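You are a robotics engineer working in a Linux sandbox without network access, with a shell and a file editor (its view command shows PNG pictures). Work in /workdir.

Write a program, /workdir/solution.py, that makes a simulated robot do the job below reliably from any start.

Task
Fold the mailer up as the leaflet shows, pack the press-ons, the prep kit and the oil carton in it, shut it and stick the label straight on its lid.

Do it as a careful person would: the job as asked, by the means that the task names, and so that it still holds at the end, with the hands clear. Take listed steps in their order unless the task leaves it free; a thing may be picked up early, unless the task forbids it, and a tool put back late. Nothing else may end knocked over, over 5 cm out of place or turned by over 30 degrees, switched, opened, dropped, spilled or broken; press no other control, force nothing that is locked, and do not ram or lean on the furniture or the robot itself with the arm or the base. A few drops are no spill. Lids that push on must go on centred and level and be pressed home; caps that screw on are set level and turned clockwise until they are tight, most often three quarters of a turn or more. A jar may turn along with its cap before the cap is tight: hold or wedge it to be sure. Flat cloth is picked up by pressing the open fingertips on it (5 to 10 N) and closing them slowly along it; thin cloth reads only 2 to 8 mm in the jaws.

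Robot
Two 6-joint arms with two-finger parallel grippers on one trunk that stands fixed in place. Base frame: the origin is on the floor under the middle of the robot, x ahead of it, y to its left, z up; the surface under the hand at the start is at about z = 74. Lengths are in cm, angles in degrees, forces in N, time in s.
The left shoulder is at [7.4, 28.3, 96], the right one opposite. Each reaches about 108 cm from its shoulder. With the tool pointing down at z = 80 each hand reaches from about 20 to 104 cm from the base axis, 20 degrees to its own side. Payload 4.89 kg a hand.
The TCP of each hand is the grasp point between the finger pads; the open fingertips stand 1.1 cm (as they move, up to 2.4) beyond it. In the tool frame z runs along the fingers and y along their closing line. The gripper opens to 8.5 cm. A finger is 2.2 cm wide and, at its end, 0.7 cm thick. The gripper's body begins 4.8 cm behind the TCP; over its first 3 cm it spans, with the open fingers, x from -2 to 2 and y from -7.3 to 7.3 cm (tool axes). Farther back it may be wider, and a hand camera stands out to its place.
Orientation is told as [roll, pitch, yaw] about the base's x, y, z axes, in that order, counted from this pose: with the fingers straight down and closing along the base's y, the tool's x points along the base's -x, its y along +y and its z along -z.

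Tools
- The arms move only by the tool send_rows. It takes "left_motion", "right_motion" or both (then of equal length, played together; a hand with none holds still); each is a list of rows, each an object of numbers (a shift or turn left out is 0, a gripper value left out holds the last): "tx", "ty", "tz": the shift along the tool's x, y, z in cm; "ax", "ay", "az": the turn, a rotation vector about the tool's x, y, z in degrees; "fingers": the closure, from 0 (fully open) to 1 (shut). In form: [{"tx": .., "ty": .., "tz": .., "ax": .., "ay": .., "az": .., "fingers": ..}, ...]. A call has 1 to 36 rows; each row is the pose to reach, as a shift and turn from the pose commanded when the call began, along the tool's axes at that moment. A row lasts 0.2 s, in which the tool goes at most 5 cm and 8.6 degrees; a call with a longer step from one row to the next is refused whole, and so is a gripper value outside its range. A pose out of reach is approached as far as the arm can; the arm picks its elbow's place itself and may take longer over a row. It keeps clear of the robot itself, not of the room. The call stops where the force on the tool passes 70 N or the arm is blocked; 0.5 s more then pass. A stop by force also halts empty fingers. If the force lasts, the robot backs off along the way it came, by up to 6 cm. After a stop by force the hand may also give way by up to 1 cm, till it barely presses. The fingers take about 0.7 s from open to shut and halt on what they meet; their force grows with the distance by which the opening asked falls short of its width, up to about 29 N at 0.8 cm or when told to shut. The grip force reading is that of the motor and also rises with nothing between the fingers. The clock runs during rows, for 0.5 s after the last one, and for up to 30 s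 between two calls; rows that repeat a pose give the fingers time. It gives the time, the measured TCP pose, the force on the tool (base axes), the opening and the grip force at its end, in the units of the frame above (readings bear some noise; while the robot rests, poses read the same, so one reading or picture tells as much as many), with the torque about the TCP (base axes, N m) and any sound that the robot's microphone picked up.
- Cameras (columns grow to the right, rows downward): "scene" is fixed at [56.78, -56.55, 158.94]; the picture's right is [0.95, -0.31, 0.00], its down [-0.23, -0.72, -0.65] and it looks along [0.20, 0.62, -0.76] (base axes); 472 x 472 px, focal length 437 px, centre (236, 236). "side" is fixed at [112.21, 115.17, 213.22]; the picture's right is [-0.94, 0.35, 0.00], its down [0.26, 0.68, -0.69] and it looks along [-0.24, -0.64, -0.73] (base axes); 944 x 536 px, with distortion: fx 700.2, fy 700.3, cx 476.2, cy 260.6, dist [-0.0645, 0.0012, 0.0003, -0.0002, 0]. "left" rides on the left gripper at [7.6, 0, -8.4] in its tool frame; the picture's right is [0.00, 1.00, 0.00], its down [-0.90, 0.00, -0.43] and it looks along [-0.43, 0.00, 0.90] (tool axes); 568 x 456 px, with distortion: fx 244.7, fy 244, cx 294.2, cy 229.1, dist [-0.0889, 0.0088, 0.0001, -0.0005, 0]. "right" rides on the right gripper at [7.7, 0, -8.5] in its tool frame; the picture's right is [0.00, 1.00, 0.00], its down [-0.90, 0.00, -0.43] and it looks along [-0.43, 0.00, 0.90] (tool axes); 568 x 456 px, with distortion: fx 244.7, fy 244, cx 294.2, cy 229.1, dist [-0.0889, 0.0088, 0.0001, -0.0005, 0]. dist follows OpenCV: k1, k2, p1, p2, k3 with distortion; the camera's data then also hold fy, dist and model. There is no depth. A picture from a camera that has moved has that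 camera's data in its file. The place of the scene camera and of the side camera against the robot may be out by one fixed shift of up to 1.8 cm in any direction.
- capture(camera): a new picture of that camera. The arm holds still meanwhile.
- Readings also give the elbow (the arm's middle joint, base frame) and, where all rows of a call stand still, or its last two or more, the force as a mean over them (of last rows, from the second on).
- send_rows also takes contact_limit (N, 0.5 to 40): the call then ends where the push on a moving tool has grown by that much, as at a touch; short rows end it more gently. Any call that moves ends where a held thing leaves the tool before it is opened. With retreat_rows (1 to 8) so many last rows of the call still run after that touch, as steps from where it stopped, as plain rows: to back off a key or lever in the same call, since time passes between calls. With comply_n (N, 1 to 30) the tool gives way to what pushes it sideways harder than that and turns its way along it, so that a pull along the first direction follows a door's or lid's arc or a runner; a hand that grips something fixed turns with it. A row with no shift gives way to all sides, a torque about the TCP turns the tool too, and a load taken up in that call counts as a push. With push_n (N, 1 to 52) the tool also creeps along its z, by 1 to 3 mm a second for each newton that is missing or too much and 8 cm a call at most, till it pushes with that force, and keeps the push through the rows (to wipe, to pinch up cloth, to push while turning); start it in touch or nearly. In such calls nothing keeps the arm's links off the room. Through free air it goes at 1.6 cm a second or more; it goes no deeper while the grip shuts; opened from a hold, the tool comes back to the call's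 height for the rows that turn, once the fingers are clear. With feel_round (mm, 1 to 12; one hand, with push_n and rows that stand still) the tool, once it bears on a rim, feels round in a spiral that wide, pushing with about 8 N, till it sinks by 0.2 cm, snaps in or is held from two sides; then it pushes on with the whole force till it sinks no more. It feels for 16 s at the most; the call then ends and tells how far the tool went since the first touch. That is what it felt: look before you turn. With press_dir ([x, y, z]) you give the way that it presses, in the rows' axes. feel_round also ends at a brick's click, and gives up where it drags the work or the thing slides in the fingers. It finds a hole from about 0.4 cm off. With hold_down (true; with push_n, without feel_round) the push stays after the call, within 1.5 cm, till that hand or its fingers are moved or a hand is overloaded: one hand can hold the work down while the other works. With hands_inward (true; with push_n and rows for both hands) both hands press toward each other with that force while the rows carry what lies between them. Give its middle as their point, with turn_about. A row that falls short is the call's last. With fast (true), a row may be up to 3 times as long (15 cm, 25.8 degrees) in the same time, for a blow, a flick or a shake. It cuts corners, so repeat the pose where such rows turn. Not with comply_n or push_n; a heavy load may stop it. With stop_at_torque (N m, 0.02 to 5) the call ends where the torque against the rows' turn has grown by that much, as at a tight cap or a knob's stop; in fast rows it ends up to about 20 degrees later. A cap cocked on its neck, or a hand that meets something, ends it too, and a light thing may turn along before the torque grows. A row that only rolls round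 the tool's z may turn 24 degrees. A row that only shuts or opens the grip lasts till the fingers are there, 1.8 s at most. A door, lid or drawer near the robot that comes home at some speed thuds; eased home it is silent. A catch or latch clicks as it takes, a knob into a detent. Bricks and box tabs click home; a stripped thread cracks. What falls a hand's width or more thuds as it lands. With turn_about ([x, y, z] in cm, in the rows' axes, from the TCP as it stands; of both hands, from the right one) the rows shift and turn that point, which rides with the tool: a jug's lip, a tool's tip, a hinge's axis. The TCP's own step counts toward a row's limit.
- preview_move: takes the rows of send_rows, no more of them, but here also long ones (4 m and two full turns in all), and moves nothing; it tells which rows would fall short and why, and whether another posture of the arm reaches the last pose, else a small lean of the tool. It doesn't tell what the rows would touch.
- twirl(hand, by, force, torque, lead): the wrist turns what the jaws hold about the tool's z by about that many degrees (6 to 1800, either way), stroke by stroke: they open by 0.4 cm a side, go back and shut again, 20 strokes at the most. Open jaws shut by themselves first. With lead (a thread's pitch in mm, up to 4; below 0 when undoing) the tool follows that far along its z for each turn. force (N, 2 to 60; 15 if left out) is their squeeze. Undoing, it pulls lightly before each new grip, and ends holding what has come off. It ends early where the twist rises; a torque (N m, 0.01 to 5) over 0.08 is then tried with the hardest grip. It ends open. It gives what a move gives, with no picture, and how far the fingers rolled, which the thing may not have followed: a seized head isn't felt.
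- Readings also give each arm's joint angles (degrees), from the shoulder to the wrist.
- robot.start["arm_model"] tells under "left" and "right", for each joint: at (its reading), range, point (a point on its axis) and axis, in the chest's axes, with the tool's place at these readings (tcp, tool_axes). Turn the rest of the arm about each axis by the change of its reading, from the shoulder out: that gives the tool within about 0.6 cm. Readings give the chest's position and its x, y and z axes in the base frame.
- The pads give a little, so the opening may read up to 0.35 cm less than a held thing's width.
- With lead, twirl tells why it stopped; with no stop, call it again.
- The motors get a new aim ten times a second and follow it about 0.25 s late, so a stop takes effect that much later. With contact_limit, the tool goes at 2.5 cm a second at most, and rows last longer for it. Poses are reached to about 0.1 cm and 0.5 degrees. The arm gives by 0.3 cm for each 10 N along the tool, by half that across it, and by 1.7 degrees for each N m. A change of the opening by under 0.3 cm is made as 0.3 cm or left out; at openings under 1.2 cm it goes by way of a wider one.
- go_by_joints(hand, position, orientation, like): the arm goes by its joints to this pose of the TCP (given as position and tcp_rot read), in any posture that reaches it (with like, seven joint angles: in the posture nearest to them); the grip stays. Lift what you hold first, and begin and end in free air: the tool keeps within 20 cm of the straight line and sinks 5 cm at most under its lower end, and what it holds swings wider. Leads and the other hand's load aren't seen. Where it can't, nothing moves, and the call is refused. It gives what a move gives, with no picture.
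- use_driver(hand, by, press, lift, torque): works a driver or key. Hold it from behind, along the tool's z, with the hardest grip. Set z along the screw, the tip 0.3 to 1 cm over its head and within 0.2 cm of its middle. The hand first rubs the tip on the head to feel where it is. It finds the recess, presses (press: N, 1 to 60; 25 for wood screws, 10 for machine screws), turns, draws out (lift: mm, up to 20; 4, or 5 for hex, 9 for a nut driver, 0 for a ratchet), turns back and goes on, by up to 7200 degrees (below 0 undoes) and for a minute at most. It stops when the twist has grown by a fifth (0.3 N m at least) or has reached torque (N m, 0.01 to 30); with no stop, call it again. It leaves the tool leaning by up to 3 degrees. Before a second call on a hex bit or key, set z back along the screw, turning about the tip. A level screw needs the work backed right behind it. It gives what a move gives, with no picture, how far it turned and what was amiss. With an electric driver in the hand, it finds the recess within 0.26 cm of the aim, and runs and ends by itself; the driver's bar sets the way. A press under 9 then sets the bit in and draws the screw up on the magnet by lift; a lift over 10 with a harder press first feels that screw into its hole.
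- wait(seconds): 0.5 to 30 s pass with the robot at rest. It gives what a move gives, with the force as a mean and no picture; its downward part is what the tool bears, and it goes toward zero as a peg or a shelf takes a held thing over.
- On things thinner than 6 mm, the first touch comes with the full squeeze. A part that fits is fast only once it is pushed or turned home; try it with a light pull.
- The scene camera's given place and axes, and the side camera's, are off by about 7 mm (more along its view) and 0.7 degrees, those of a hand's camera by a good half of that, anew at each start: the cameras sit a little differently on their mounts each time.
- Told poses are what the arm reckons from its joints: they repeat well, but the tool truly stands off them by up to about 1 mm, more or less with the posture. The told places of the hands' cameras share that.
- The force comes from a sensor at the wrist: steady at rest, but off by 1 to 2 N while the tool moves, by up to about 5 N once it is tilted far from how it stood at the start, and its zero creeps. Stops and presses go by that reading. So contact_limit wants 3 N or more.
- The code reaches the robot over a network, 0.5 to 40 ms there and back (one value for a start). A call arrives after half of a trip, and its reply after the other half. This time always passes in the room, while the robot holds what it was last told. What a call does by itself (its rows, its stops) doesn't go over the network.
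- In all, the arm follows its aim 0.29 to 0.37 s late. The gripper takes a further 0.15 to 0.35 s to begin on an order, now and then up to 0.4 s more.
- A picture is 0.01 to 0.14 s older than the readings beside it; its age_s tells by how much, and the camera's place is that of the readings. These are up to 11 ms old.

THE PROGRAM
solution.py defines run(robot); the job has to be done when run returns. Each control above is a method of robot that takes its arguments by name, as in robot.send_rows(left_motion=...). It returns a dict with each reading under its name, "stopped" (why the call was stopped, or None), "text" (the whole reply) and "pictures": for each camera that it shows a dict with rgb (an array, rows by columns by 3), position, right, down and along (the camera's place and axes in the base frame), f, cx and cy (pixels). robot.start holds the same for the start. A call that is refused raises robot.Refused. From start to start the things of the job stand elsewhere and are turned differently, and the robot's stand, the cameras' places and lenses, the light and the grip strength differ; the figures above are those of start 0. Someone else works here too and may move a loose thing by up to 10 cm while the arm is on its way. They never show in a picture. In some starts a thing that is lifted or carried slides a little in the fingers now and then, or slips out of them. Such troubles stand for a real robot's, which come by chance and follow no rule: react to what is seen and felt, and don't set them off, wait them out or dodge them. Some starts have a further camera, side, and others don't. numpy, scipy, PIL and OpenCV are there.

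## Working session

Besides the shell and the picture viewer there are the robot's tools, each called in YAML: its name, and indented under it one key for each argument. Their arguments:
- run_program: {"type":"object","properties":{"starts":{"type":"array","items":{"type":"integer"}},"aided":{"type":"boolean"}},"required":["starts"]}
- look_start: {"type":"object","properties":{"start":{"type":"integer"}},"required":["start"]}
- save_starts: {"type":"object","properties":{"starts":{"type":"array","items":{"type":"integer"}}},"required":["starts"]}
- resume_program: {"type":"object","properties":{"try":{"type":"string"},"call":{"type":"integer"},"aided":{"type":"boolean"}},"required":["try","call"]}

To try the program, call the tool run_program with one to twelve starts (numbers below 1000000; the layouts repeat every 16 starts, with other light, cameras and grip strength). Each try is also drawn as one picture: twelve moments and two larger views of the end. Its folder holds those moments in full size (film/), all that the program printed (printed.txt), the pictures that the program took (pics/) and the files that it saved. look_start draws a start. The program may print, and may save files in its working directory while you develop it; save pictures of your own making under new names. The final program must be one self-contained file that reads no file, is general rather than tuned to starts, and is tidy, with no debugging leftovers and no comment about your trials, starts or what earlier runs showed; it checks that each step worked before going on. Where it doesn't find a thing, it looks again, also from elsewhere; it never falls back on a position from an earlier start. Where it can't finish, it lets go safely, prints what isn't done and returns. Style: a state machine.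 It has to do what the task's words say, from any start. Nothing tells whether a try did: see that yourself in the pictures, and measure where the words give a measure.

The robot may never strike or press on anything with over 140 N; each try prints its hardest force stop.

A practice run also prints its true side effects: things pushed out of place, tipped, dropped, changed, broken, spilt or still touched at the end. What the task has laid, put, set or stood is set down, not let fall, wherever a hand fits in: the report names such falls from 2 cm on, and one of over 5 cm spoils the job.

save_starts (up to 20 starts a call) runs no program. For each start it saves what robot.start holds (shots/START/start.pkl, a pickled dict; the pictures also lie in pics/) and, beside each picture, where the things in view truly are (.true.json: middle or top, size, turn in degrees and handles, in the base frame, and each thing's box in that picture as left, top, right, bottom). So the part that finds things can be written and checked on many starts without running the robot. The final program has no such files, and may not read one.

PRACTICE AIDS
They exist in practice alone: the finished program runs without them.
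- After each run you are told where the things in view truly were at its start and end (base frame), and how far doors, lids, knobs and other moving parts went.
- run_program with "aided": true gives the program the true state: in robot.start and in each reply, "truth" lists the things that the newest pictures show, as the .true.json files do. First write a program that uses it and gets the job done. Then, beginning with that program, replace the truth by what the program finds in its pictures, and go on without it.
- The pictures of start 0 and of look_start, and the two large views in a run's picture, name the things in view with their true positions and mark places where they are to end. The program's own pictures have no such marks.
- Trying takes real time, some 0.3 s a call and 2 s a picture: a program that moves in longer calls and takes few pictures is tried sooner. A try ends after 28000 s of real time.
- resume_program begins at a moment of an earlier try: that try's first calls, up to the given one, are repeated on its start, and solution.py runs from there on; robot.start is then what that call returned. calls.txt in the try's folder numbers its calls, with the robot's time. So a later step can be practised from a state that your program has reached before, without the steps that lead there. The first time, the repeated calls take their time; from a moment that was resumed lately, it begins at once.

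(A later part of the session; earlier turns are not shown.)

View /workdir/v/a.png

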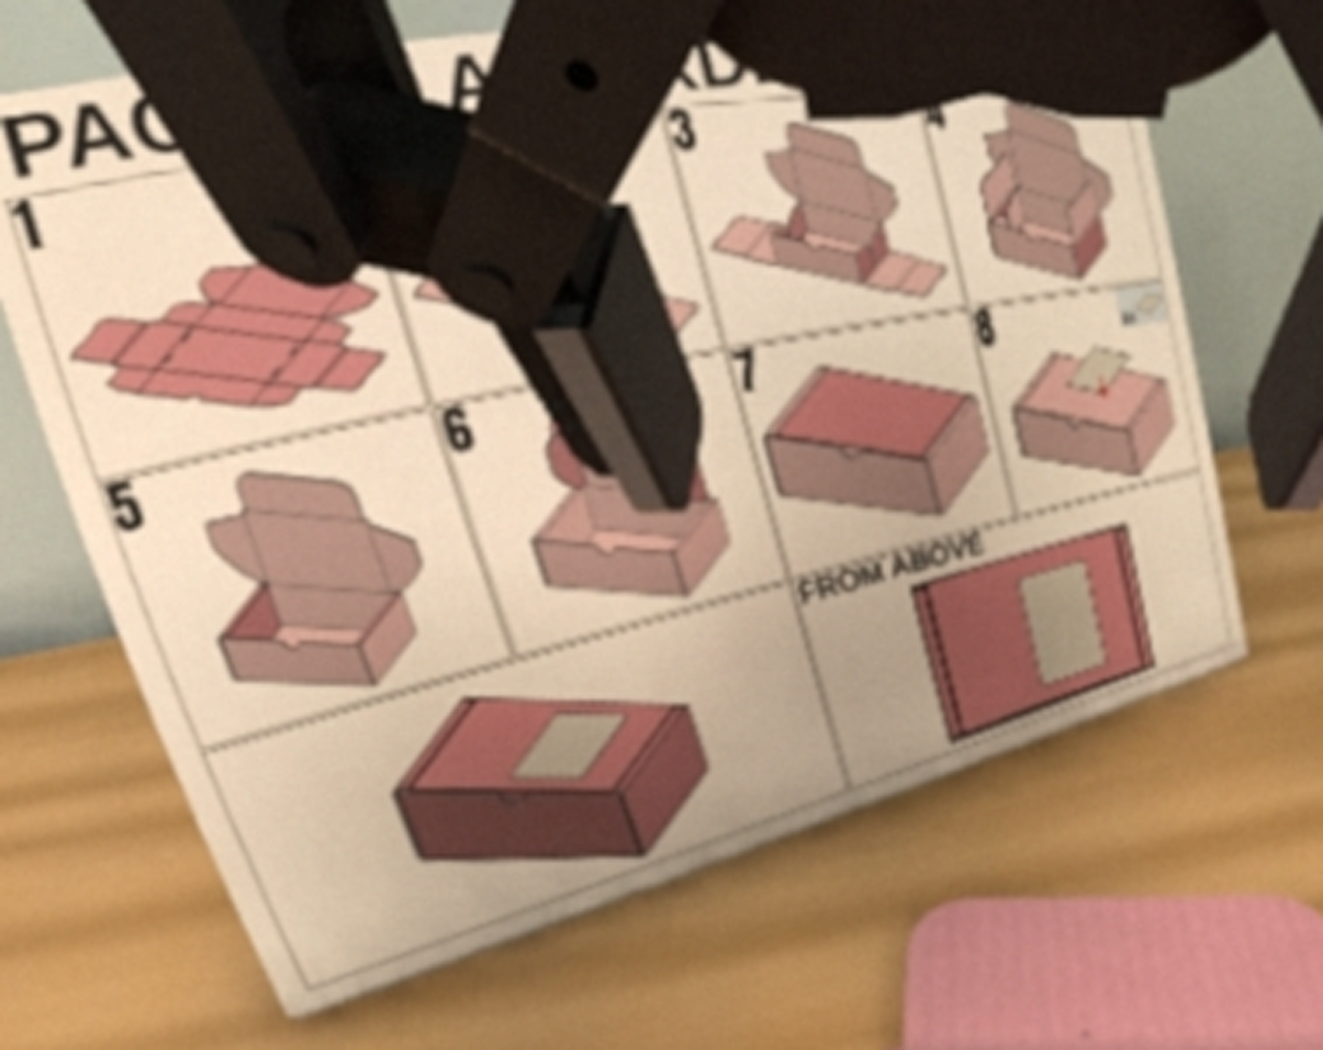

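View /workdir/v/b.png

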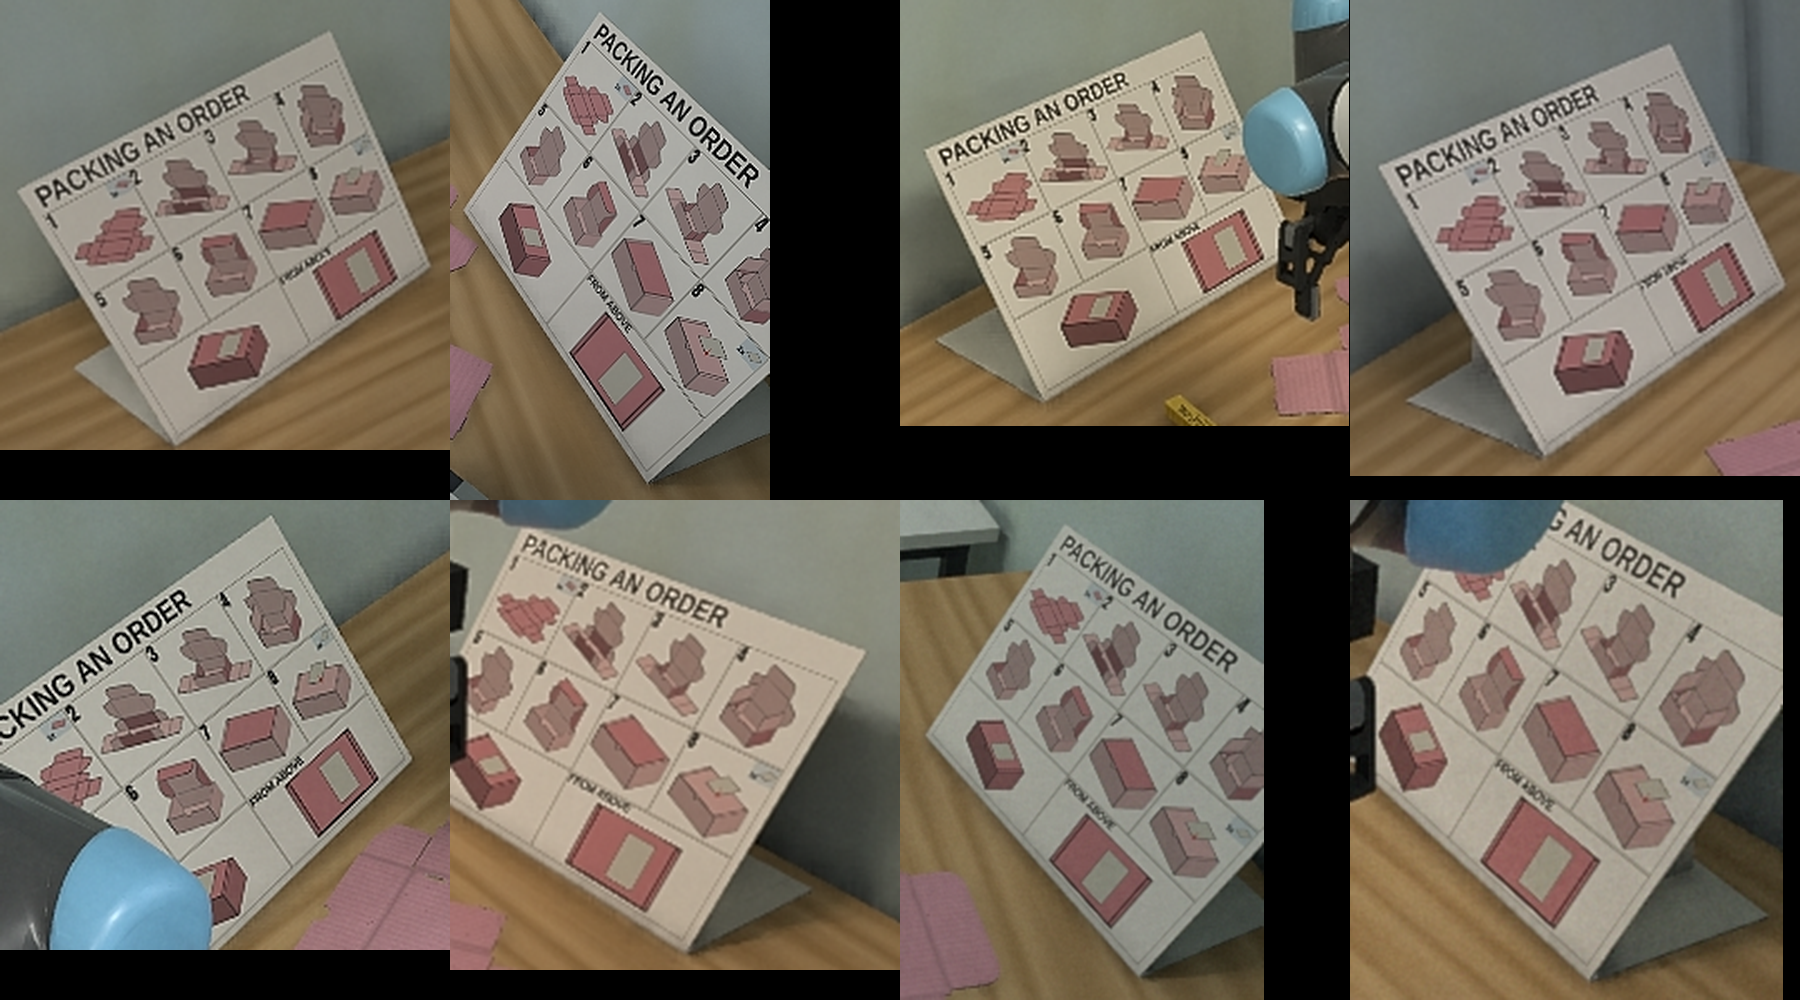

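```bash
cd /workdir; cat > dev/lib0.py <<'EOF'
import numpy as np, cv2, pickle, time
from scipy.spatial.transform import Rotation as Rot
R0 = np.diag([-1., 1., -1.])
A = lambda *a: np.array(a, float)
def rpy2R(r): return Rot.from_euler('xyz', r, degrees=True).as_matrix() @ R0
def R2rpy(R): return Rot.from_matrix(R @ R0).as_euler('xyz', degrees=True)
def rv(v): return Rot.from_rotvec(np.radians(v)).as_matrix()
def lg(R): return np.degrees(Rot.from_matrix(R).as_rotvec())
def Rz(a): return rv([0, 0, a])
def Ry(a): return rv([0, a, 0])
def Rx(a): return rv([a, 0, 0])
def unit(v): v = np.asarray(v, float); return v / np.linalg.norm(v)
def tipz(w):
    # fingertip beyond the TCP at opening w
    return 2.4 - 1.3 * (w / 8.5) ** 2
class Bot:
    def __init__(s, robot):
        s.r = robot; s.o = robot.start
        s.cmd = {}; s.fing = {}
        for h in ('left', 'right'):
            s.sync(h); s.fing[h] = 1 - s.o[h + '_width'] / 8.53
        s.truth = {}; s.note(s.o)
    def note(s, o):
        if 'clock' in o: s.o = o
        t = o.get('truth')
        if t:
            s.last = t
            for x in (t['things'] if isinstance(t, dict) else t): s.truth[x['name']] = x
    def pose(s, h): return np.array(s.o[h + '_position']), rpy2R(s.o[h + '_tcp_rot'])
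    def sync(s, h): s.cmd[h] = s.pose(h)
    def jump(s, h, p, R):
        o = s.r.go_by_joints(hand=h, position=[float(x) for x in p], orientation=[float(x) for x in R2rpy(R)])
        s.note(o); s.cmd[h] = (np.array(p, float), R); return o
    def path(s, step=2.0, astep=8.0, hold=0, **kw):
        ways = {h: kw.pop(h) for h in ('left', 'right') if h in kw}
        n = max(len(w) for w in ways.values())
        rows = {h: [] for h in ways}; cur = {h: s.cmd[h] + (s.fing[h],) for h in ways}
        for i in range(n):
            nxt = {}; k = 1
            for h, w in ways.items():
                t = w[min(i, len(w) - 1)]
                nxt[h] = (np.array(t[0], float), t[1], t[2] if len(t) > 2 else cur[h][2])
                k = max(k, int(np.ceil(np.linalg.norm(nxt[h][0] - cur[h][0]) / step - 1e-6)), int(np.ceil(np.linalg.norm(lg(cur[h][1].T @ nxt[h][1])) / astep - 1e-6)))
            for h in ways:
                a, b = cur[h], nxt[h]; d = lg(a[1].T @ b[1])
                for j in range(1, k + 1):
                    u = j / k
                    rows[h].append((a[0] + u * (b[0] - a[0]), a[1] @ rv(u * d), a[2] + u * (b[2] - a[2])))
            cur = nxt
        for h in ways: rows[h] += [rows[h][-1]] * hold
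        N = len(next(iter(rows.values())))
        for i in range(0, N, 36):
            args = {}
            for h in ways:
                p0, Ra = s.cmd[h]; m = []
                for p, R, f in rows[h][i:i + 36]:
                    t = Ra.T @ (p - p0); a = lg(Ra.T @ R)
                    m.append(dict(tx=float(t[0]), ty=float(t[1]), tz=float(t[2]), ax=float(a[0]), ay=float(a[1]), az=float(a[2]), fingers=float(min(1, max(0, f)))))
                args[h + '_motion'] = m
            t0 = time.time()
            o = s.r.send_rows(**args, **kw); s.note(o); s.dt = time.time() - t0
            for h in ways:
                e = rows[h][i:i + 36][-1]; s.cmd[h] = e[:2]; s.fing[h] = e[2]
            if o['stopped'] or 'push_n' in kw:
                if o['stopped']: print('STOPPED', o['stopped'])
                for h in ways: s.sync(h)
                if o['stopped']: break
        return o
    def cap(s, c):
        o = s.r.capture(camera=c); s.note(o); return o['pictures'][c]
    def angles(s):
        t = s.last; t = t['things'] if isinstance(t, dict) else t
        return ' '.join(f"{''.join(w[0] for w in x['name'].split()[1:]) if x['name'] != 'mailer lid' else 'lid'}={x['now']:.0f}" for x in t if 'now' in x)
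class Frame:
    def __init__(s, c, yaw): s.c = A(c[0], c[1], 74.0); s.yaw = yaw; s.R = Rz(yaw)
    def p(s, *a): return s.c + s.R @ np.array(a if len(a) == 3 else a[0], float)
    def inv(s, p): return s.R.T @ (np.array(p) - s.c)
    def tool(s, tip, z, y, f=1.0):
        z = unit(z); y = np.array(y, float); y = unit(y - z * (y @ z)); R = s.R @ np.c_[np.cross(y, z), y, z]
        return (s.p(tip) - R[:, 2] * tipz(8.5 * (1 - f)), R, f)
EOF
cat dev/lib0.py > solution.py; cat >> solution.py <<'EOF'
def run(robot):
    b = Bot(robot)
    m = b.truth['mailer']; M = Frame(m['centre'], m['yaw'])
    print(b.angles())
    # left holds the floor
    b.path(left=[M.tool([-4, 0, 12], [0.4, 0, -1], [-1, 0, 0])], step=4)
    print(b.o['text'], b.o.keys(), b.dt)
    print(robot.preview_move(left_motion=[dict(tx=0)]))
    b.path(left=[M.tool([-4, 0, 1.5], [0.4, 0, -1], [-1, 0, 0])], step=4)
    b.path(left=[M.tool([-4, 0, -1], [0.4, 0, -1], [-1, 0, 0])], step=0.2, contact_limit=4)
    print(b.o['text'], b.dt)
    print(robot.preview_move(left_motion=[dict(tx=0)]))
    b.path(left=[b.cmd['left']], hold=4, push_n=15, hold_down=True)
    print(b.o['text'], b.dt)
    # right lifts the right inner wall at its edge
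    z = [-0.5, 0, -1]; y = [-1, 0, 0]
    b.path(right=[M.tool([25, 0, 8], z, y)], step=4)
    b.path(right=[M.tool([25, 0, 1], z, y)], step=4)
    b.path(right=[M.tool([25, 0, -1], z, y)], step=0.2, contact_limit=4)
    print(b.o['text'], b.dt)
    b.cap('scene'); print(b.angles())
    b.cap('side'); print(b.angles())
    b.cap('left'); print(b.angles())
    b.cap('right'); print(b.angles())
    print(b.last)
EOF
```

```text
(no output)
```

run_program:
  starts: [6]
  aided: true

```text
start 6: the program ran to its end; ended at 13 s after 13 calls; force stops 0; side effects: order box is still touched; picture: runs/003_start6/film.png
truly, at the start (base frame, cm): mailer middle [60.0, -4.8, 74.1], turned -90.0 degrees; press-ons middle [89.5, 20.9, 74.8], turned -73.0 degrees; mailer inside top [60.4, -4.8, 74.3], turned -90.0 degrees; prep kit middle [70.0, 26.8, 74.8], turned -135.0 degrees; oil carton middle [57.3, 30.6, 74.9], turned 19.0 degrees; label middle [70.9, -39.2, 81.5], turned -85.0 degrees; mailer right back ear middle [69.1, -16.4, 74.1], turned to 0.0 degrees (shut 90.0, open 0.0); label feeder middle [73.7, -39.0, 77.7], turned -85.0 degrees; mailer right inner wall middle [60.0, -24.5, 74.1], turned to 0.0 degrees (shut 90.0, open 0.0); mailer right wall top middle [60.0, -21.0, 74.1], turned to 0.0 degrees (shut 90.0, open 0.0); mailer right outer wall middle [60.0, -17.4, 74.1], turned to -0.0 degrees (shut 90.0, open 0.0); mailer right lid wing middle [78.2, -15.4, 74.1], turned to 0.0 degrees (shut 90.0, open 0.0); mailer left inner wall middle [60.0, 14.9, 74.1], turned to 0.0 degrees (shut 90.0, open 0.0); mailer back wall middle [69.2, -4.8, 74.1], turned to -0.0 degrees (shut 90.0, open 0.0); mailer right front ear middle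 [51.0, -16.4, 74.1], turned to -0.0 degrees (shut 90.0, open 0.0); mailer left wall top middle [60.0, 11.4, 74.1], turned to 0.0 degrees (shut 90.0, open 0.0)
truly, at the end (base frame, cm): mailer middle [60.1, -5.0, 74.1], turned -90.0 degrees; press-ons middle [89.5, 20.9, 74.8], turned -73.0 degrees; mailer inside top [60.5, -5.0, 74.3], turned -90.0 degrees; prep kit middle [70.0, 26.8, 74.8], turned -135.0 degrees; oil carton middle [57.3, 30.6, 74.9], turned 19.0 degrees; label middle [70.9, -39.2, 81.5], turned -85.0 degrees; mailer right inner wall middle [60.2, -24.7, 74.2], turned to 0.0 degrees (shut 90.0, open 0.0); mailer left outer wall middle [60.1, 7.6, 74.1], turned to 0.0 degrees (shut 90.0, open 0.0); mailer right wall top middle [60.2, -21.1, 74.2], turned to 0.0 degrees (shut 90.0, open 0.0); mailer front wall middle [51.0, -5.0, 74.2], turned to 0.0 degrees (shut 90.0, open 0.0); mailer back wall middle [69.3, -4.9, 74.1], turned to 0.0 degrees (shut 90.0, open 0.0); mailer left front ear middle [51.1, 6.7, 74.2], turned to 0.0 degrees (shut 90.0, open 0.0); mailer left back ear middle [69.1, 6.7, 74.2], turned to 0.0 degrees (shut 90.0, open 0.0); mailer left wall top middle [60.1, 11.2, 74.2], turned to -0.0 degrees (shut 90.0, open 0.0); mailer right outer wall middle [60.2, -17.6, 74.2], turned to 0.0 degrees (shut 90.0, open 0.0); mailer left inner wall middle [60.1, 14.8, 74.2], turned to -0.0 degrees (shut 90.0, open 0.0)
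truly, parts that move: mailer right back ear turns from 90 (shut) to 0 (open) degrees: 0 at the start, 0 to 0 on the way, 0 at the end; mailer right inner wall turns from 90 (shut) to 0 (open) degrees: 0 at the start, 0 to 0 on the way, 0 at the end; mailer right wall top turns from 90 (shut) to 0 (open) degrees: 0 at the start, 0 to 0 on the way, 0 at the end; mailer right outer wall turns from 90 (shut) to 0 (open) degrees: -0 at the start, -0 to -0 on the way, 0 at the end; mailer right lid wing turns from 90 (shut) to 0 (open) degrees: 0 at the start, 0 to 0 on the way, 0 at the end; mailer left inner wall turns from 90 (shut) to 0 (open) degrees: 0 at the start, 0 to 0 on the way, -0 at the end; mailer back wall turns from 90 (shut) to 0 (open) degrees: -0 at the start, -0 to -0 on the way, 0 at the end; mailer right front ear turns from 90 (shut) to 0 (open) degrees: -0 at the start, -0 to -0 on the way, 0 at the end
.3]}, {'name': 'press-ons', 'centre': [89.5, 20.9, 74.8], 'size': [10.0, 5.2, 1.7], 'yaw': -73.0, 'tilt': 0, 'foot_top_z': [74.0, 75.7]}, {'name': 'mailer inside', 'top': [60.5, -5.0, 74.3], 'size': [14.2, 9.1], 'yaw': -90.0}, {'name': 'prep kit', 'centre': [70.0, 26.8, 74.8], 'size': [8.5, 3.6, 1.6], 'yaw': -135.0, 'tilt': 0, 'foot_top_z': [74.0, 75.6]}, {'name': 'oil carton', 'centre': [57.3, 30.6, 74.9], 'size': [11.5, 2.0, 1.8], 'yaw': 19.0, 'tilt': 0, 'foot_top_z': [74.0, 75.8]}, {'name': 'label', 'centre': [70.9, -39.2, 81.5], 'size': [6.0, 8.5, 0.0], 'yaw': -85.0, 'tilt': 0, 'foot_top_z': [81.4, 81.6]}, {'name': 'mailer right inner wall', 'centre': [60.2, -24.7, 74.2], 'handles': [[60.2, -27.1, 74.2]], 'moves': 'turns', 'axis': [-1.0, 0.0, 0.0], 'pivot': [60.2, -21.5, 74.2], 'now': 0.0, 'shut_open': [90.0, 0.0]}, {'name': 'mailer left outer wall',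 'centre': [60.1, 7.6, 74.1], 'moves': 'turns', 'axis': [1.0, 0.0, 0.0], 'pivot': [60.1, 4.4, 74.1], 'now': 0.0, 'shut_open': [90.0, 0.0]}, {'name': 'mailer right wall top', 'centre': [60.2, -21.1, 74.2], 'moves': 'turns', 'axis': [-1.0, 0.0, 0.0], 'pivot': [60.2, -20.8, 74.2], 'now': 0.0, 'shut_open': [90.0, 0.0]}, {'name': 'mailer front wall', 'centre': [51.0, -5.0, 74.2], 'moves': 'turns', 'axis': [0.0, 1.0, 0.0], 'pivot': [54.2, -5.0, 74.1], 'now': 0.0, 'shut_open': [90.0, 0.0]}, {'name': 'mailer back wall', 'centre': [69.3, -4.9, 74.1], 'moves': 'turns', 'axis': [0.0, -1.0, 0.0], 'pivot': [66.0, -4.9, 74.1], 'now': 0.0, 'shut_open': [90.0, 0.0]}, {'name': 'mailer left front ear', 'centre': [51.1, 6.7, 74.2], 'handles': [[51.5, 8.7, 74.2]], 'moves': 'turns', 'axis': [1.0, 0.0, 0.0], 'pivot': [50.9, 4.0, 74.2], 'now': 0.0, 'shut_open': [90.0, 0.0]}, {'name': 'mailer left back ear', 'centre': [69.1, 6.7, 74.2], 'handles': [[68.7, 8.8, 74.2]], 'moves': 'turns', 'axis': [1.0, 0.0, 0.0], 'pivot': [69.3, 4.1, 74.1], 'now': 0.0, 'shut_open': [90.0, 0.0]}, {'name': 'mailer left wall top', 'centre': [60.1, 11.2, 74.2], 'moves': 'turns', 'axis': [1.0, 0.0, 0.0], 'pivot': [60.1, 10.9, 74.2], 'now': -0.0, 'shut_open': [90.0, 0.0]}, {'name': 'mailer right outer wall', 'centre': [60.2, -17.6, 74.2], 'moves': 'turns', 'axis': [-1.0, 0.0, 0.0], 'pivot': [60.2, -14.3, 74.1], 'now': 0.0, 'shut_open': [90.0, 0.0]}, {'name': 'mailer left inner wall', 'centre': [60.1, 14.8, 74.2], 'handles': [[60.1, 17.2, 74.2]], 'moves': 'turns', 'axis': [1.0, 0.0, 0.0], 'pivot': [60.1, 11.6, 74.2], 'now': -0.0, 'shut_open': [90.0, 0.0]}]
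```

```bash
cd /workdir; grep -v -e elbow -e chest -e "^\[{" runs/003_start6/printed.txt | cut -c1-600 | head -90; ls runs/003_start6/pics
```

```text
rbe=0 riw=0 rwt=0 row=-0 rlw=0 liw=0 bw=-0 rfe=-0 lwt=0
clock: 2.7
left_position: [59.88, 0.07, 88.24]
left_tcp_rot: [-21.5, -0.1, 0.0]
left_ft_force: [-0.6, 0.3, -0.4]
left_moment: [-0.08, -0.06, 0.01]
left_width: 0.0
left_grasp_force: 19.7
left_joint angles: [19.3, 29.0, 0.0, 98.2, 134.7, 69.8, 20.6]
right_position: [69.41, -24.93, 103.6]
right_tcp_rot: [0.0, 0.0, 0.0]
right_ft_force: [-0.1, 0.2, 0.4]
right_moment: [-0.02, -0.01, -0.02]
right_width: 8.53
right_grasp_force: 0.0
right_joint angles: [3.3, 21.9, 0.0, 79.3, 101.2, 90.0, 3.3]
left joints allow a turn about the tool's z of: [190.0, -150.0]
{'stopped': None, 'text': 'every row is in reach', 'every row is in reach': '', 'truth': [{'name': 'mailer', 'centre': [60.0, -4.8, 74.1], 'size': [18.6, 11.8, 0.3], 'yaw': -90.0, 'tilt': 0, 'foot_top_z': [74.0, 74.3]}, {'name': 'press-ons', 'centre': [89.5, 20.9, 74.8], 'size': [10.0, 5.2, 1.7], 'yaw': -73.0, 'tilt': 0, 'foot_top_z': [74.0, 75.7]}, {'name': 'mailer inside', 'top': [60.4, -4.8, 74.3], 'size': [14.2, 9.1], 'yaw': -90.0}, {'name': 'prep kit', 'centre': [70.0, 26.8, 74.8], 'size': [8.5, 3.6, 1.6], 'yaw': -135.0, 'tilt': 0, 'foot_top_z': [74.0, 75.6]}, {'name': 'oil carton', 'cent
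STOPPED stopped in row 9 (left hand): the force on the tool changed by as much as was asked; the commanded pose now lies on the row's line, as far along as the tool got
clock: 6.3
left_position: [59.93, 0.11, 76.64]
left_tcp_rot: [-21.9, -0.2, 0.0]
left_ft_force: [-0.7, 0.7, 1.1]
left_moment: [-0.12, -0.11, 0.03]
left_width: 0.0
left_grasp_force: 19.5
left_joint angles: [19.1, 40.1, 0.0, 101.4, 149.2, 69.5, 20.5]
right_position: [69.41, -24.9, 103.61]
right_tcp_rot: [0.0, 0.0, 0.0]
right_ft_force: [-0.1, 0.1, 0.1]
right_moment: [-0.01, -0.01, 0.0]
right_width: 8.53
right_grasp_force: 0.0
right_joint angles: [3.3, 21.9, 0.0, 79.3, 101.2, 90.0, 3.4]
left joints allow a turn about the tool's z of: [190.0, -150.0]
stopped in row 9 (left hand): the force on the tool changed by as much as was asked; the commanded pose now lies on the row's line, as far along as the tool got 1.283052682876587
{'stopped': None, 'text': 'every row is in reach', 'every row is in reach': '', 'truth': [{'name': 'mailer', 'centre': [60.0, -4.8, 74.1], 'size': [18.6, 11.8, 0.3], 'yaw': -90.0, 'tilt': 0, 'foot_top_z': [74.0, 74.3]}, {'name': 'press-ons', 'centre': [89.5, 20.9, 74.8], 'size': [10.0, 5.2, 1.7], 'yaw': -73.0, 'tilt': 0, 'foot_top_z': [74.0, 75.7]}, {'name': 'mailer inside', 'top': [60.4, -4.8, 74.3], 'size': [14.2, 9.1], 'yaw': -90.0}, {'name': 'prep kit', 'centre': [70.0, 26.8, 74.8], 'size': [8.5, 3.6, 1.6], 'yaw': -135.0, 'tilt': 0, 'foot_top_z': [74.0, 75.6]}, {'name': 'oil carton', 'cent
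clock: 8.0
left_position: [60.06, -0.08, 76.55]
left_tcp_rot: [-22.0, -0.3, 0.0]
left_ft_force: [-3.8, 4.3, 15.1]
left_mean force: [-2.52, 3.78, 10.93]
left_still pressing with: 15
left_moment: [-0.13, -0.05, 0.03]
left_width: 0.0
left_grasp_force: 18.7
left_joint angles: [19.2, 40.5, 0.0, 101.1, 149.4, 69.4, 20.6]
right_position: [69.38, -24.9, 103.64]
right_tcp_rot: [0.0, -0.1, 0.0]
right_ft_force: [-0.1, 0.1, 0.0]
right_mean force: [-0.07, 0.05, -0.08]
right_moment: [-0.02, -0.01, -0.01]
right_width: 8.53
right_grasp_force: 0.0
right_joint angles: [3.3, 21.9, 0.0, 79.3, 101.2, 90.0, 3.4]
left joints allow a turn about the tool's z of: [190.0, -150.0]
STOPPED stopped in row 7 (right hand): the force on the tool changed by as much as was asked; the commanded pose now lies on the row's line, as far along as the tool got
clock: 12.9
left_position: [60.07, -0.09, 76.55]
left_tcp_rot: [-22.0, -0.3, -0.1]
left_ft_force: [-3.2, 4.1, 15.1]
left_still pressing with: 15
left_moment: [-0.14, 0.0, -0.01]
left_width: 0.0
left_grasp_force: 19.3
left_joint angles: [19.2, 40.5, 0.0, 101.1, 149.4, 69.4, 20.6]
right_position: [59.99, -30.84, 76.35]
right_tcp_rot: [26.6, 0.0, 0.1]
right_ft_force: [-0.9, 0.3, 1.4]
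right_moment: [-0.11, -0.15, -0.07]
right_width: 0.0
right_grasp_force: 19.5
right_joint angles: [-14.0, 30.8, 0.0, 117.4, 141.3, 64.3, -15.7]
right joints allow a turn about the tool's z of: [190.0, -160.0]
stopped in row 7 (right hand): the force on the tool changed by as much as was asked; the commanded pose now lies on the row's line, as far along as the tool got 1.2208011150360107
riw=0 low=0 rwt=0 fw=0 bw=0 lfe=0 lbe=0 lwt=-0 row=0 liw=-0
riw=0 low=0 rwt=0 fw=0 bw=0 lfe=0 lbe=0 lwt=-0 row=0 liw=-0
riw=0 low=0 rwt=0 fw=0 bw=0 lfe=0 lbe=0 lwt=-0 row=0 liw=-0
riw=0 low=0 rwt=0 fw=0 bw=0 lfe=0 lbe=0 lwt=-0 row=0 liw=-0
000_left.json
000_left.png
000_right.json
000_right.png
000_scene.json
000_scene.png
000_side.json
000_side.png
012_scene.json
012_scene.png
013_side.json
013_side.png
014_left.json
014_left.png
015_right.json
015_right.png
```

View /workdir/runs/003_start6/film.png

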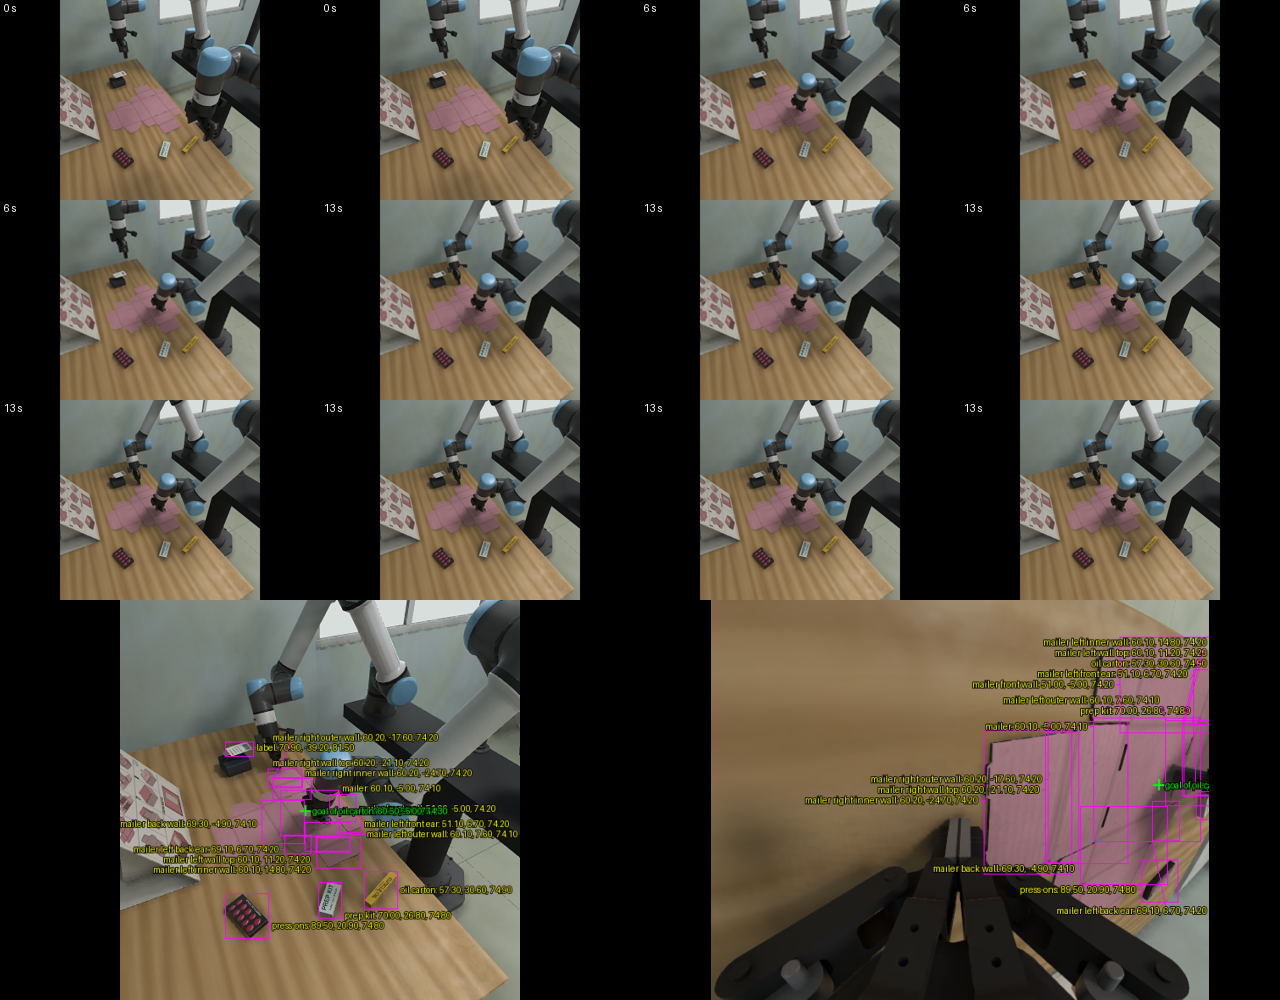

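```bash
cd /workdir; python3 - <<'EOF'
s=open('dev/lib0.py').read()
s=s.replace("    return 2.4 - 1.3 * (w / 8.5) ** 2","    return 1.1 - 4.4 + np.sqrt(5.75 ** 2 - (3.7 - (8.54 - w) / 2) ** 2)")
s=s.replace("class Frame:","""    def say(s, tag, M=None, hands=('left', 'right')):
        out = f"[{tag}] t={s.o['clock']:.0f} "
        for h in hands:
            p, R = s.pose(h); tip = p + R[:, 2] * tipz(s.o[h + '_width']); F = np.array(s.o[h + '_ft_force'])
            if M: tip = M.inv(tip); F = M.R.T @ F
            out += f"{h[0].upper()} {np.round(tip, 2).tolist()} F{np.round(F, 1).tolist()} w{s.o[h + '_width']:.2f} "
        m = s.truth['mailer']
        print(out + f"| {m['centre']} {m['yaw']:.0f} {m['tilt']} | " + s.angles())
class Frame:""")
s=s.replace("print('STOPPED', o['stopped'])","print('STOPPED', o['stopped'][:70])")
open('dev/lib0.py','w').write(s)
EOF
cat dev/lib0.py > solution.py; cat >> solution.py <<'EOF'
def run(robot):
    b = Bot(robot)
    m = b.truth['mailer']; M = Frame(m['centre'], m['yaw'])
    z = [0.4, 0, -1]; y = [-1, 0, 0]
    b.path(left=[M.tool([-18, 0, 12], z, y), M.tool([-18, 0, 1], z, y)], step=4)
    b.path(left=[M.tool([-18, 0, -1], z, y)], step=0.2, contact_limit=4)
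    b.path(left=[b.cmd['left']], hold=4, push_n=25, hold_down=True)
    b.say('hold', M)
    z = [0, 0, -1]; y = [-1, 0, 0]
    X = 4
    b.path(right=[M.tool([X, -14.5, 12], z, y), M.tool([X, -14.5, 1], z, y)], step=4)
    b.path(right=[M.tool([X, -14.5, -.3], z, y)], step=0.2, contact_limit=4)
    b.say('table', M)
    b.path(right=[M.tool([X, -14.5, 0.1], z, y)], step=0.2)
    b.path(right=[M.tool([X, -12.5, 0.1], z, y)], step=0.2, contact_limit=4)
    b.say('edge', M)
    p, R = b.pose('right'); e = M.inv(p)[1]
    r = 6.45
    for a in (5, 10, 20, 30):
        yy = e + 0.3 + r * (1 - np.cos(np.radians(a))); zz = 0.1 + r * np.sin(np.radians(a))
        b.path(right=[M.tool([X, yy, zz], z, y)], step=0.3); b.say(f'a{a}', M)
    b.cap('right')
    # push with the finger's corner, 4.5 cm from the hinge
    def at(a, r=4.5):
        c, s = np.cos(np.radians(a)), np.sin(np.radians(a))
        return M.tool([X, -5.9 - r * c - 0.15 * s - 1.1, r * s - .15 * c + .15], z, y)
    b.path(right=[at(30)], step=0.3); b.say('under', M)
    for top in (45, 60, 75, 90):
        b.path(right=[at(a) for a in range(30, top + 1, 5)], step=1); b.say(f'at{top}', M)
        b.path(right=[M.tool([X, -14.5, 2], z, y)], step=2); b.say(f'rel{top}', M)
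        b.path(right=[at(30)], step=2)
    b.path(right=[at(a) for a in range(30, 91, 5)], step=1); b.say(f'at90', M)
    b.note(robot.wait(seconds=10)); b.say('waited', M)
    b.path(right=[M.tool([X, -14.5, 2], z, y)], step=2); b.say(f'rel', M)
    b.note(robot.wait(seconds=10)); b.say('waited', M)
    for top in (105, 120, 135, 150):
        b.path(right=[at(a, 5) for a in range(30, 90, 5)] + [at(a, 5) for a in range(90, top + 1, 5)], step=1); b.say(f'at{top}', M)
        b.path(right=[at(a, 5) for a in range(top, 89, -5)] + [M.tool([X, -14.5, 2], z, y)], step=2); b.say(f'rel{top}', M)
    b.note(robot.wait(seconds=30)); b.say('waited', M)
    b.note(robot.wait(seconds=30)); b.say('waited', M)
    b.cap('right')
    print(' ' * 2500)
EOF
```

```text
(no output)
```

run_program:
  starts: [6]
  aided: true

```text
start 6: the program ran to its end; ended at 163 s after 40 calls; force stops 0; side effects: order box left inner is still touched; picture: runs/004_start6/film.png
truly, at the start (base frame, cm): mailer middle [60.0, -4.8, 74.1], turned -90.0 degrees; press-ons middle [89.5, 20.9, 74.8], turned -73.0 degrees; mailer inside top [60.4, -4.8, 74.3], turned -90.0 degrees; prep kit middle [70.0, 26.8, 74.8], turned -135.0 degrees; oil carton middle [57.3, 30.6, 74.9], turned 19.0 degrees; label middle [70.9, -39.2, 81.5], turned -85.0 degrees; mailer right back ear middle [69.1, -16.4, 74.1], turned to 0.0 degrees (shut 90.0, open 0.0); label feeder middle [73.7, -39.0, 77.7], turned -85.0 degrees; mailer right inner wall middle [60.0, -24.5, 74.1], turned to 0.0 degrees (shut 90.0, open 0.0); mailer right wall top middle [60.0, -21.0, 74.1], turned to 0.0 degrees (shut 90.0, open 0.0); mailer right outer wall middle [60.0, -17.4, 74.1], turned to -0.0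 degrees (shut 90.0, open 0.0); mailer right lid wing middle [78.2, -15.4, 74.1], turned to 0.0 degrees (shut 90.0, open 0.0); mailer left inner wall middle [60.0, 14.9, 74.1], turned to 0.0 degrees (shut 90.0, open 0.0); mailer back wall middle [69.2, -4.8, 74.1], turned to -0.0 degrees (shut 90.0, open 0.0); mailer right front ear middle [51.0, -16.4, 74.1], turned to -0.0 degrees (shut 90.0, open 0.0); mailer left wall top middle [60.0, 11.4, 74.1], turned to 0.0 degrees (shut 90.0, open 0.0)
truly, at the end (base frame, cm): mailer middle [60.8, -5.1, 74.2], turned -88.0 degrees; press-ons middle [89.5, 20.9, 74.8], turned -73.0 degrees; mailer inside top [61.2, -5.1, 74.3], turned -88.0 degrees; prep kit middle [70.0, 26.8, 74.8], turned -135.0 degrees; oil carton middle [57.3, 30.6, 74.9], turned 19.0 degrees; label middle [70.9, -39.2, 81.5], turned -85.0 degrees; mailer left inner wall middle [60.1, 14.6, 74.1], turned to 0.9 degrees (shut 90.0, open 0.0); mailer left wall top middle [60.3, 11.1, 74.1], turned to -0.8 degrees (shut 90.0, open 0.0); mailer left outer wall middle [60.4, 7.5, 74.1], turned to -0.0 degrees (shut 90.0, open 0.0); mailer front wall middle [51.7, -5.4, 74.2], turned to 0.2 degrees (shut 90.0, open 0.0); mailer right front ear middle [52.2, -17.0, 74.2], turned to 0.0 degrees (shut 90.0, open 0.0); mailer left back ear middle [69.4, 6.9, 74.2], turned to -0.0 degrees (shut 90.0, open 0.0); mailer left front ear middle [51.4, 6.2, 74.2], turned to -0.0 degrees (shut 90.0, open 0.0); mailer right outer wall middle [61.3, -17.7, 74.2], turned to 0.0 degrees (shut 90.0, open 0.0); mailer left lid wing middle [78.7, 6.2, 74.1], turned to 0.0 degrees (shut 90.0, open 0.0); mailer right wall top middle [61.4, -21.3, 74.2], turned to -0.0 degrees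 (shut 90.0, open 0.0)
truly, parts that move: mailer right back ear turns from 90 (shut) to 0 (open) degrees: 0 at the start, 0 to 0 on the way, 0 at the end; mailer right inner wall turns from 90 (shut) to 0 (open) degrees: 0 at the start, 0 to 0 on the way, -0 at the end; mailer right wall top turns from 90 (shut) to 0 (open) degrees: 0 at the start, 0 to 0 on the way, -0 at the end; mailer right outer wall turns from 90 (shut) to 0 (open) degrees: -0 at the start, -0 to -0 on the way, 0 at the end; mailer right lid wing turns from 90 (shut) to 0 (open) degrees: 0 at the start, 0 to 0 on the way, 0 at the end; mailer left inner wall turns from 90 (shut) to 0 (open) degrees: 0 at the start, 0 to 0.9 on the way, 0.9 at the end; mailer back wall turns from 90 (shut) to 0 (open) degrees: -0 at the start, -0 to -0 on the way, -0 at the end; mailer right front ear turns from 90 (shut) to 0 (open) degrees: -0 at the start, -0 to -0 on the way, 0 at the end
```

```bash
cd /workdir; cat $(ls -d runs/* | tail -1)/printed.txt | sed 's/L \[[^R]*R/R/' | cut -c1-250
```

```text
STOPPED stopped in row 6 (left hand): the force on the tool changed by as much
[hold] t=6 R [20.12, 9.36, 28.54] F[0.3, 0.1, -0.6] w8.53 | [60.1, -4.9, 74.2] -90 0 | liw=0 lwt=-0 low=-0 lfe=-0 lbe=-0 llw=-0 fw=0 bw=-0 lid=0 rbe=0
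STOPPED stopped in row 7 (right hand): the force on the tool changed by as muc
[table] t=11 R [3.98, -14.55, -0.03] F[0.1, -0.1, -0.1] w0.00 | [60.1, -4.9, 74.2] -90 0 | liw=0 lwt=-0 low=-0 fw=0 rfe=0 lfe=-0 lbe=-0 row=0 rwt=0 llw=-0
STOPPED stopped in row 10 (right hand): the force on the tool changed by as mu
[edge] t=15 R [3.99, -12.58, 0.12] F[-0.1, 0.3, -0.7] w0.00 | [60.8, -5.0, 74.2] -88 0 | liw=1 lwt=-1 fw=0 low=-0 rfe=0 lbe=0 lfe=0 row=0 rwt=-0 llw=0
[a5] t=16 R [4.02, -12.33, 0.62] F[-0.0, -0.3, -0.7] w0.00 | [60.8, -5.0, 74.2] -88 0 | liw=1 lwt=-1 fw=0 low=-0 rfe=0 lbe=0 lfe=0 row=0 rwt=-0 llw=0
[a10] t=17 R [4.05, -12.18, 1.15] F[-0.6, 0.1, -0.9] w0.00 | [60.8, -5.0, 74.2] -88 0 | liw=1 lwt=-1 fw=0 low=-0 rfe=0 lbe=0 lfe=0 row=0 rwt=-0 llw=0
[a20] t=19 R [4.04, -11.91, 2.28] F[0.2, -0.3, -0.6] w0.00 | [60.8, -5.0, 74.2] -88 0 | liw=1 lwt=-1 low=-0 fw=0 rfe=0 lbe=0 lfe=0 row=0 rwt=-0 llw=0
[a30] t=20 R [4.01, -11.46, 3.27] F[-0.3, -0.3, -0.4] w0.00 | [60.8, -5.0, 74.2] -88 0 | liw=1 lwt=-1 low=-0 fw=0 rfe=0 lbe=0 lfe=0 row=0 rwt=-0 llw=0
[under] t=22 R [4.0, -11.0, 2.28] F[-0.2, -0.2, 0.2] w0.00 | [60.8, -5.0, 74.2] -88 0 | liw=1 lwt=-1 fw=0 low=-0 rfe=0 lbe=0 lfe=0 row=0 rwt=-0 llw=0
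[at45] t=23 R [4.07, -10.34, 3.19] F[-0.6, -0.6, -0.5] w0.00 | [60.8, -5.0, 74.2] -88 0 | liw=1 lwt=-1 low=-0 fw=0 rfe=0 lbe=0 lfe=0 row=0 rwt=-0 llw=0
[rel45] t=25 R [4.05, -14.49, 2.04] F[-0.7, 0.0, -0.6] w0.00 | [60.8, -5.0, 74.2] -88 0 | liw=1 lwt=-1 low=-0 fw=0 rfe=0 lbe=0 lfe=-0 row=0 llw=0 rwt=-0
[at60] t=29 R [4.07, -9.33, 4.0] F[-0.4, -0.5, -1.0] w0.00 | [60.8, -5.0, 74.2] -88 0 | liw=1 lwt=-1 low=-0 fw=0 rfe=0 lbe=0 lfe=-0 row=0 rwt=-0 llw=0
[rel60] t=30 R [4.07, -14.43, 2.04] F[0.2, 0.4, -0.3] w0.00 | [60.8, -5.0, 74.2] -88 0 | liw=1 lwt=-1 low=-0 fw=0 rfe=0 lbe=0 lfe=-0 row=0 llw=0 rwt=-0
[at75] t=34 R [4.05, -8.22, 4.47] F[0.7, -0.3, -0.9] w0.00 | [60.8, -5.0, 74.2] -88 0 | liw=1 lwt=-1 low=-0 fw=0 rfe=0 lbe=0 lfe=-0 row=0 rwt=-0 riw=-0
[rel75] t=35 R [4.09, -14.44, 2.04] F[-0.7, 0.8, -0.4] w0.00 | [60.8, -5.0, 74.2] -88 0 | liw=1 lwt=-1 low=-0 fw=0 rfe=0 lbe=0 lfe=-0 row=0 llw=0 rwt=-0
[at90] t=39 R [4.03, -7.06, 4.57] F[-0.2, 0.0, -0.7] w0.00 | [60.8, -5.1, 74.2] -88 0 | liw=1 lwt=-1 low=-0 fw=0 rfe=0 lbe=0 lfe=-0 row=0 rwt=-0 bw=-0
[rel90] t=41 R [4.08, -14.39, 2.05] F[0.2, 0.7, -1.4] w0.00 | [60.8, -5.1, 74.2] -88 0 | liw=1 lwt=-1 low=-0 fw=0 rfe=0 lbe=0 lfe=-0 row=0 llw=0 rwt=-0
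[at90] t=45 R [4.05, -7.11, 4.63] F[-0.3, -0.5, -0.7] w0.00 | [60.8, -5.1, 74.2] -88 0 | liw=1 lwt=-1 low=-0 fw=0 rfe=0 lbe=-0 lfe=-0 row=0 rwt=-0 bw=-0
[waited] t=56 R [4.05, -7.12, 4.64] F[-0.4, -0.3, -0.4] w0.00 | [60.8, -5.1, 74.2] -88 0 | liw=1 lwt=-1 low=-0 fw=0 rfe=0 lbe=-0 lfe=-0 row=0 rwt=-0 bw=-0
[rel] t=57 R [4.11, -14.43, 2.0] F[-0.1, 0.3, 0.0] w0.00 | [60.8, -5.1, 74.2] -88 0 | liw=1 lwt=-1 low=-0 fw=0 rfe=0 lbe=-0 lfe=-0 row=0 llw=0 rwt=-0
[waited] t=68 R [4.12, -14.43, 1.99] F[0.2, -0.0, 0.1] w0.00 | [60.8, -5.1, 74.2] -88 0 | liw=1 lwt=-1 low=-0 fw=0 rfe=0 lbe=-0 lfe=-0 row=0 llw=0 rwt=-0
[at105] t=72 R [4.06, -5.77, 4.97] F[-0.8, -0.1, -0.9] w0.00 | [60.8, -5.1, 74.2] -88 0 | liw=1 lwt=-1 low=-0 fw=0 rfe=0 lbe=-0 lfe=-0 row=0 rwt=-0 bw=-0
[rel105] t=74 R [4.07, -14.44, 1.99] F[-0.1, 0.2, 0.0] w0.00 | [60.8, -5.1, 74.2] -88 0 | liw=1 lwt=-1 low=-0 fw=0 rfe=0 lbe=-0 lfe=-0 row=0 llw=-0 rwt=-0
[at120] t=80 R [4.02, -4.62, 4.54] F[0.3, -0.1, 0.2] w0.00 | [60.8, -5.1, 74.2] -88 0 | liw=1 lwt=-1 low=-0 fw=0 rfe=0 lbe=-0 lfe=-0 row=0 rwt=-0 bw=-0
[rel120] t=82 R [4.07, -14.44, 2.06] F[0.2, 0.5, -0.8] w0.00 | [60.8, -5.1, 74.2] -88 0 | liw=1 lwt=-1 low=-0 fw=0 rfe=0 lbe=-0 lfe=-0 row=0 llw=-0 rwt=-0
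[at135] t=88 R [4.02, -3.49, 3.76] F[-0.8, -0.5, -0.3] w0.00 | [60.8, -5.1, 74.2] -88 0 | liw=1 lwt=-1 low=-0 fw=0 rfe=0 row=0 lbe=-0 lfe=-0 rwt=-0 bw=-0
[rel135] t=92 R [4.1, -14.41, 2.04] F[-0.3, -0.3, -0.9] w0.00 | [60.8, -5.1, 74.2] -88 0 | liw=1 lwt=-1 low=-0 fw=0 rfe=0 lbe=-0 lfe=-0 row=0 llw=-0 rwt=-0
[at150] t=98 R [4.03, -2.69, 2.76] F[-0.0, -0.1, -0.7] w0.00 | [60.8, -5.1, 74.2] -88 0 | liw=1 lwt=-1 low=-0 fw=0 rfe=0 row=0 lbe=-0 lfe=-0 rwt=-0 bw=-0
[rel150] t=102 R [4.07, -14.41, 2.03] F[-0.7, -0.2, -0.1] w0.00 | [60.8, -5.1, 74.2] -88 0 | liw=1 lwt=-1 low=-0 fw=0 rfe=0 lbe=-0 lfe=-0 row=0 llw=0 rwt=-0
[waited] t=132 R [4.09, -14.44, 2.04] F[-0.9, -0.2, -0.3] w0.00 | [60.8, -5.1, 74.2] -88 0 | liw=1 lwt=-1 low=-0 fw=0 rfe=0 lbe=-0 lfe=-0 row=0 llw=0 rwt=-0
[waited] t=163 R [4.09, -14.44, 2.03] F[-1.0, -0.1, 0.1] w0.00 | [60.8, -5.1, 74.2] -88 0 | liw=1 lwt=-1 low=-0 fw=0 rfe=0 lbe=-0 lfe=-0 row=0 llw=0 rwt=-0
                                                                                                                                                                                                                                                          
```

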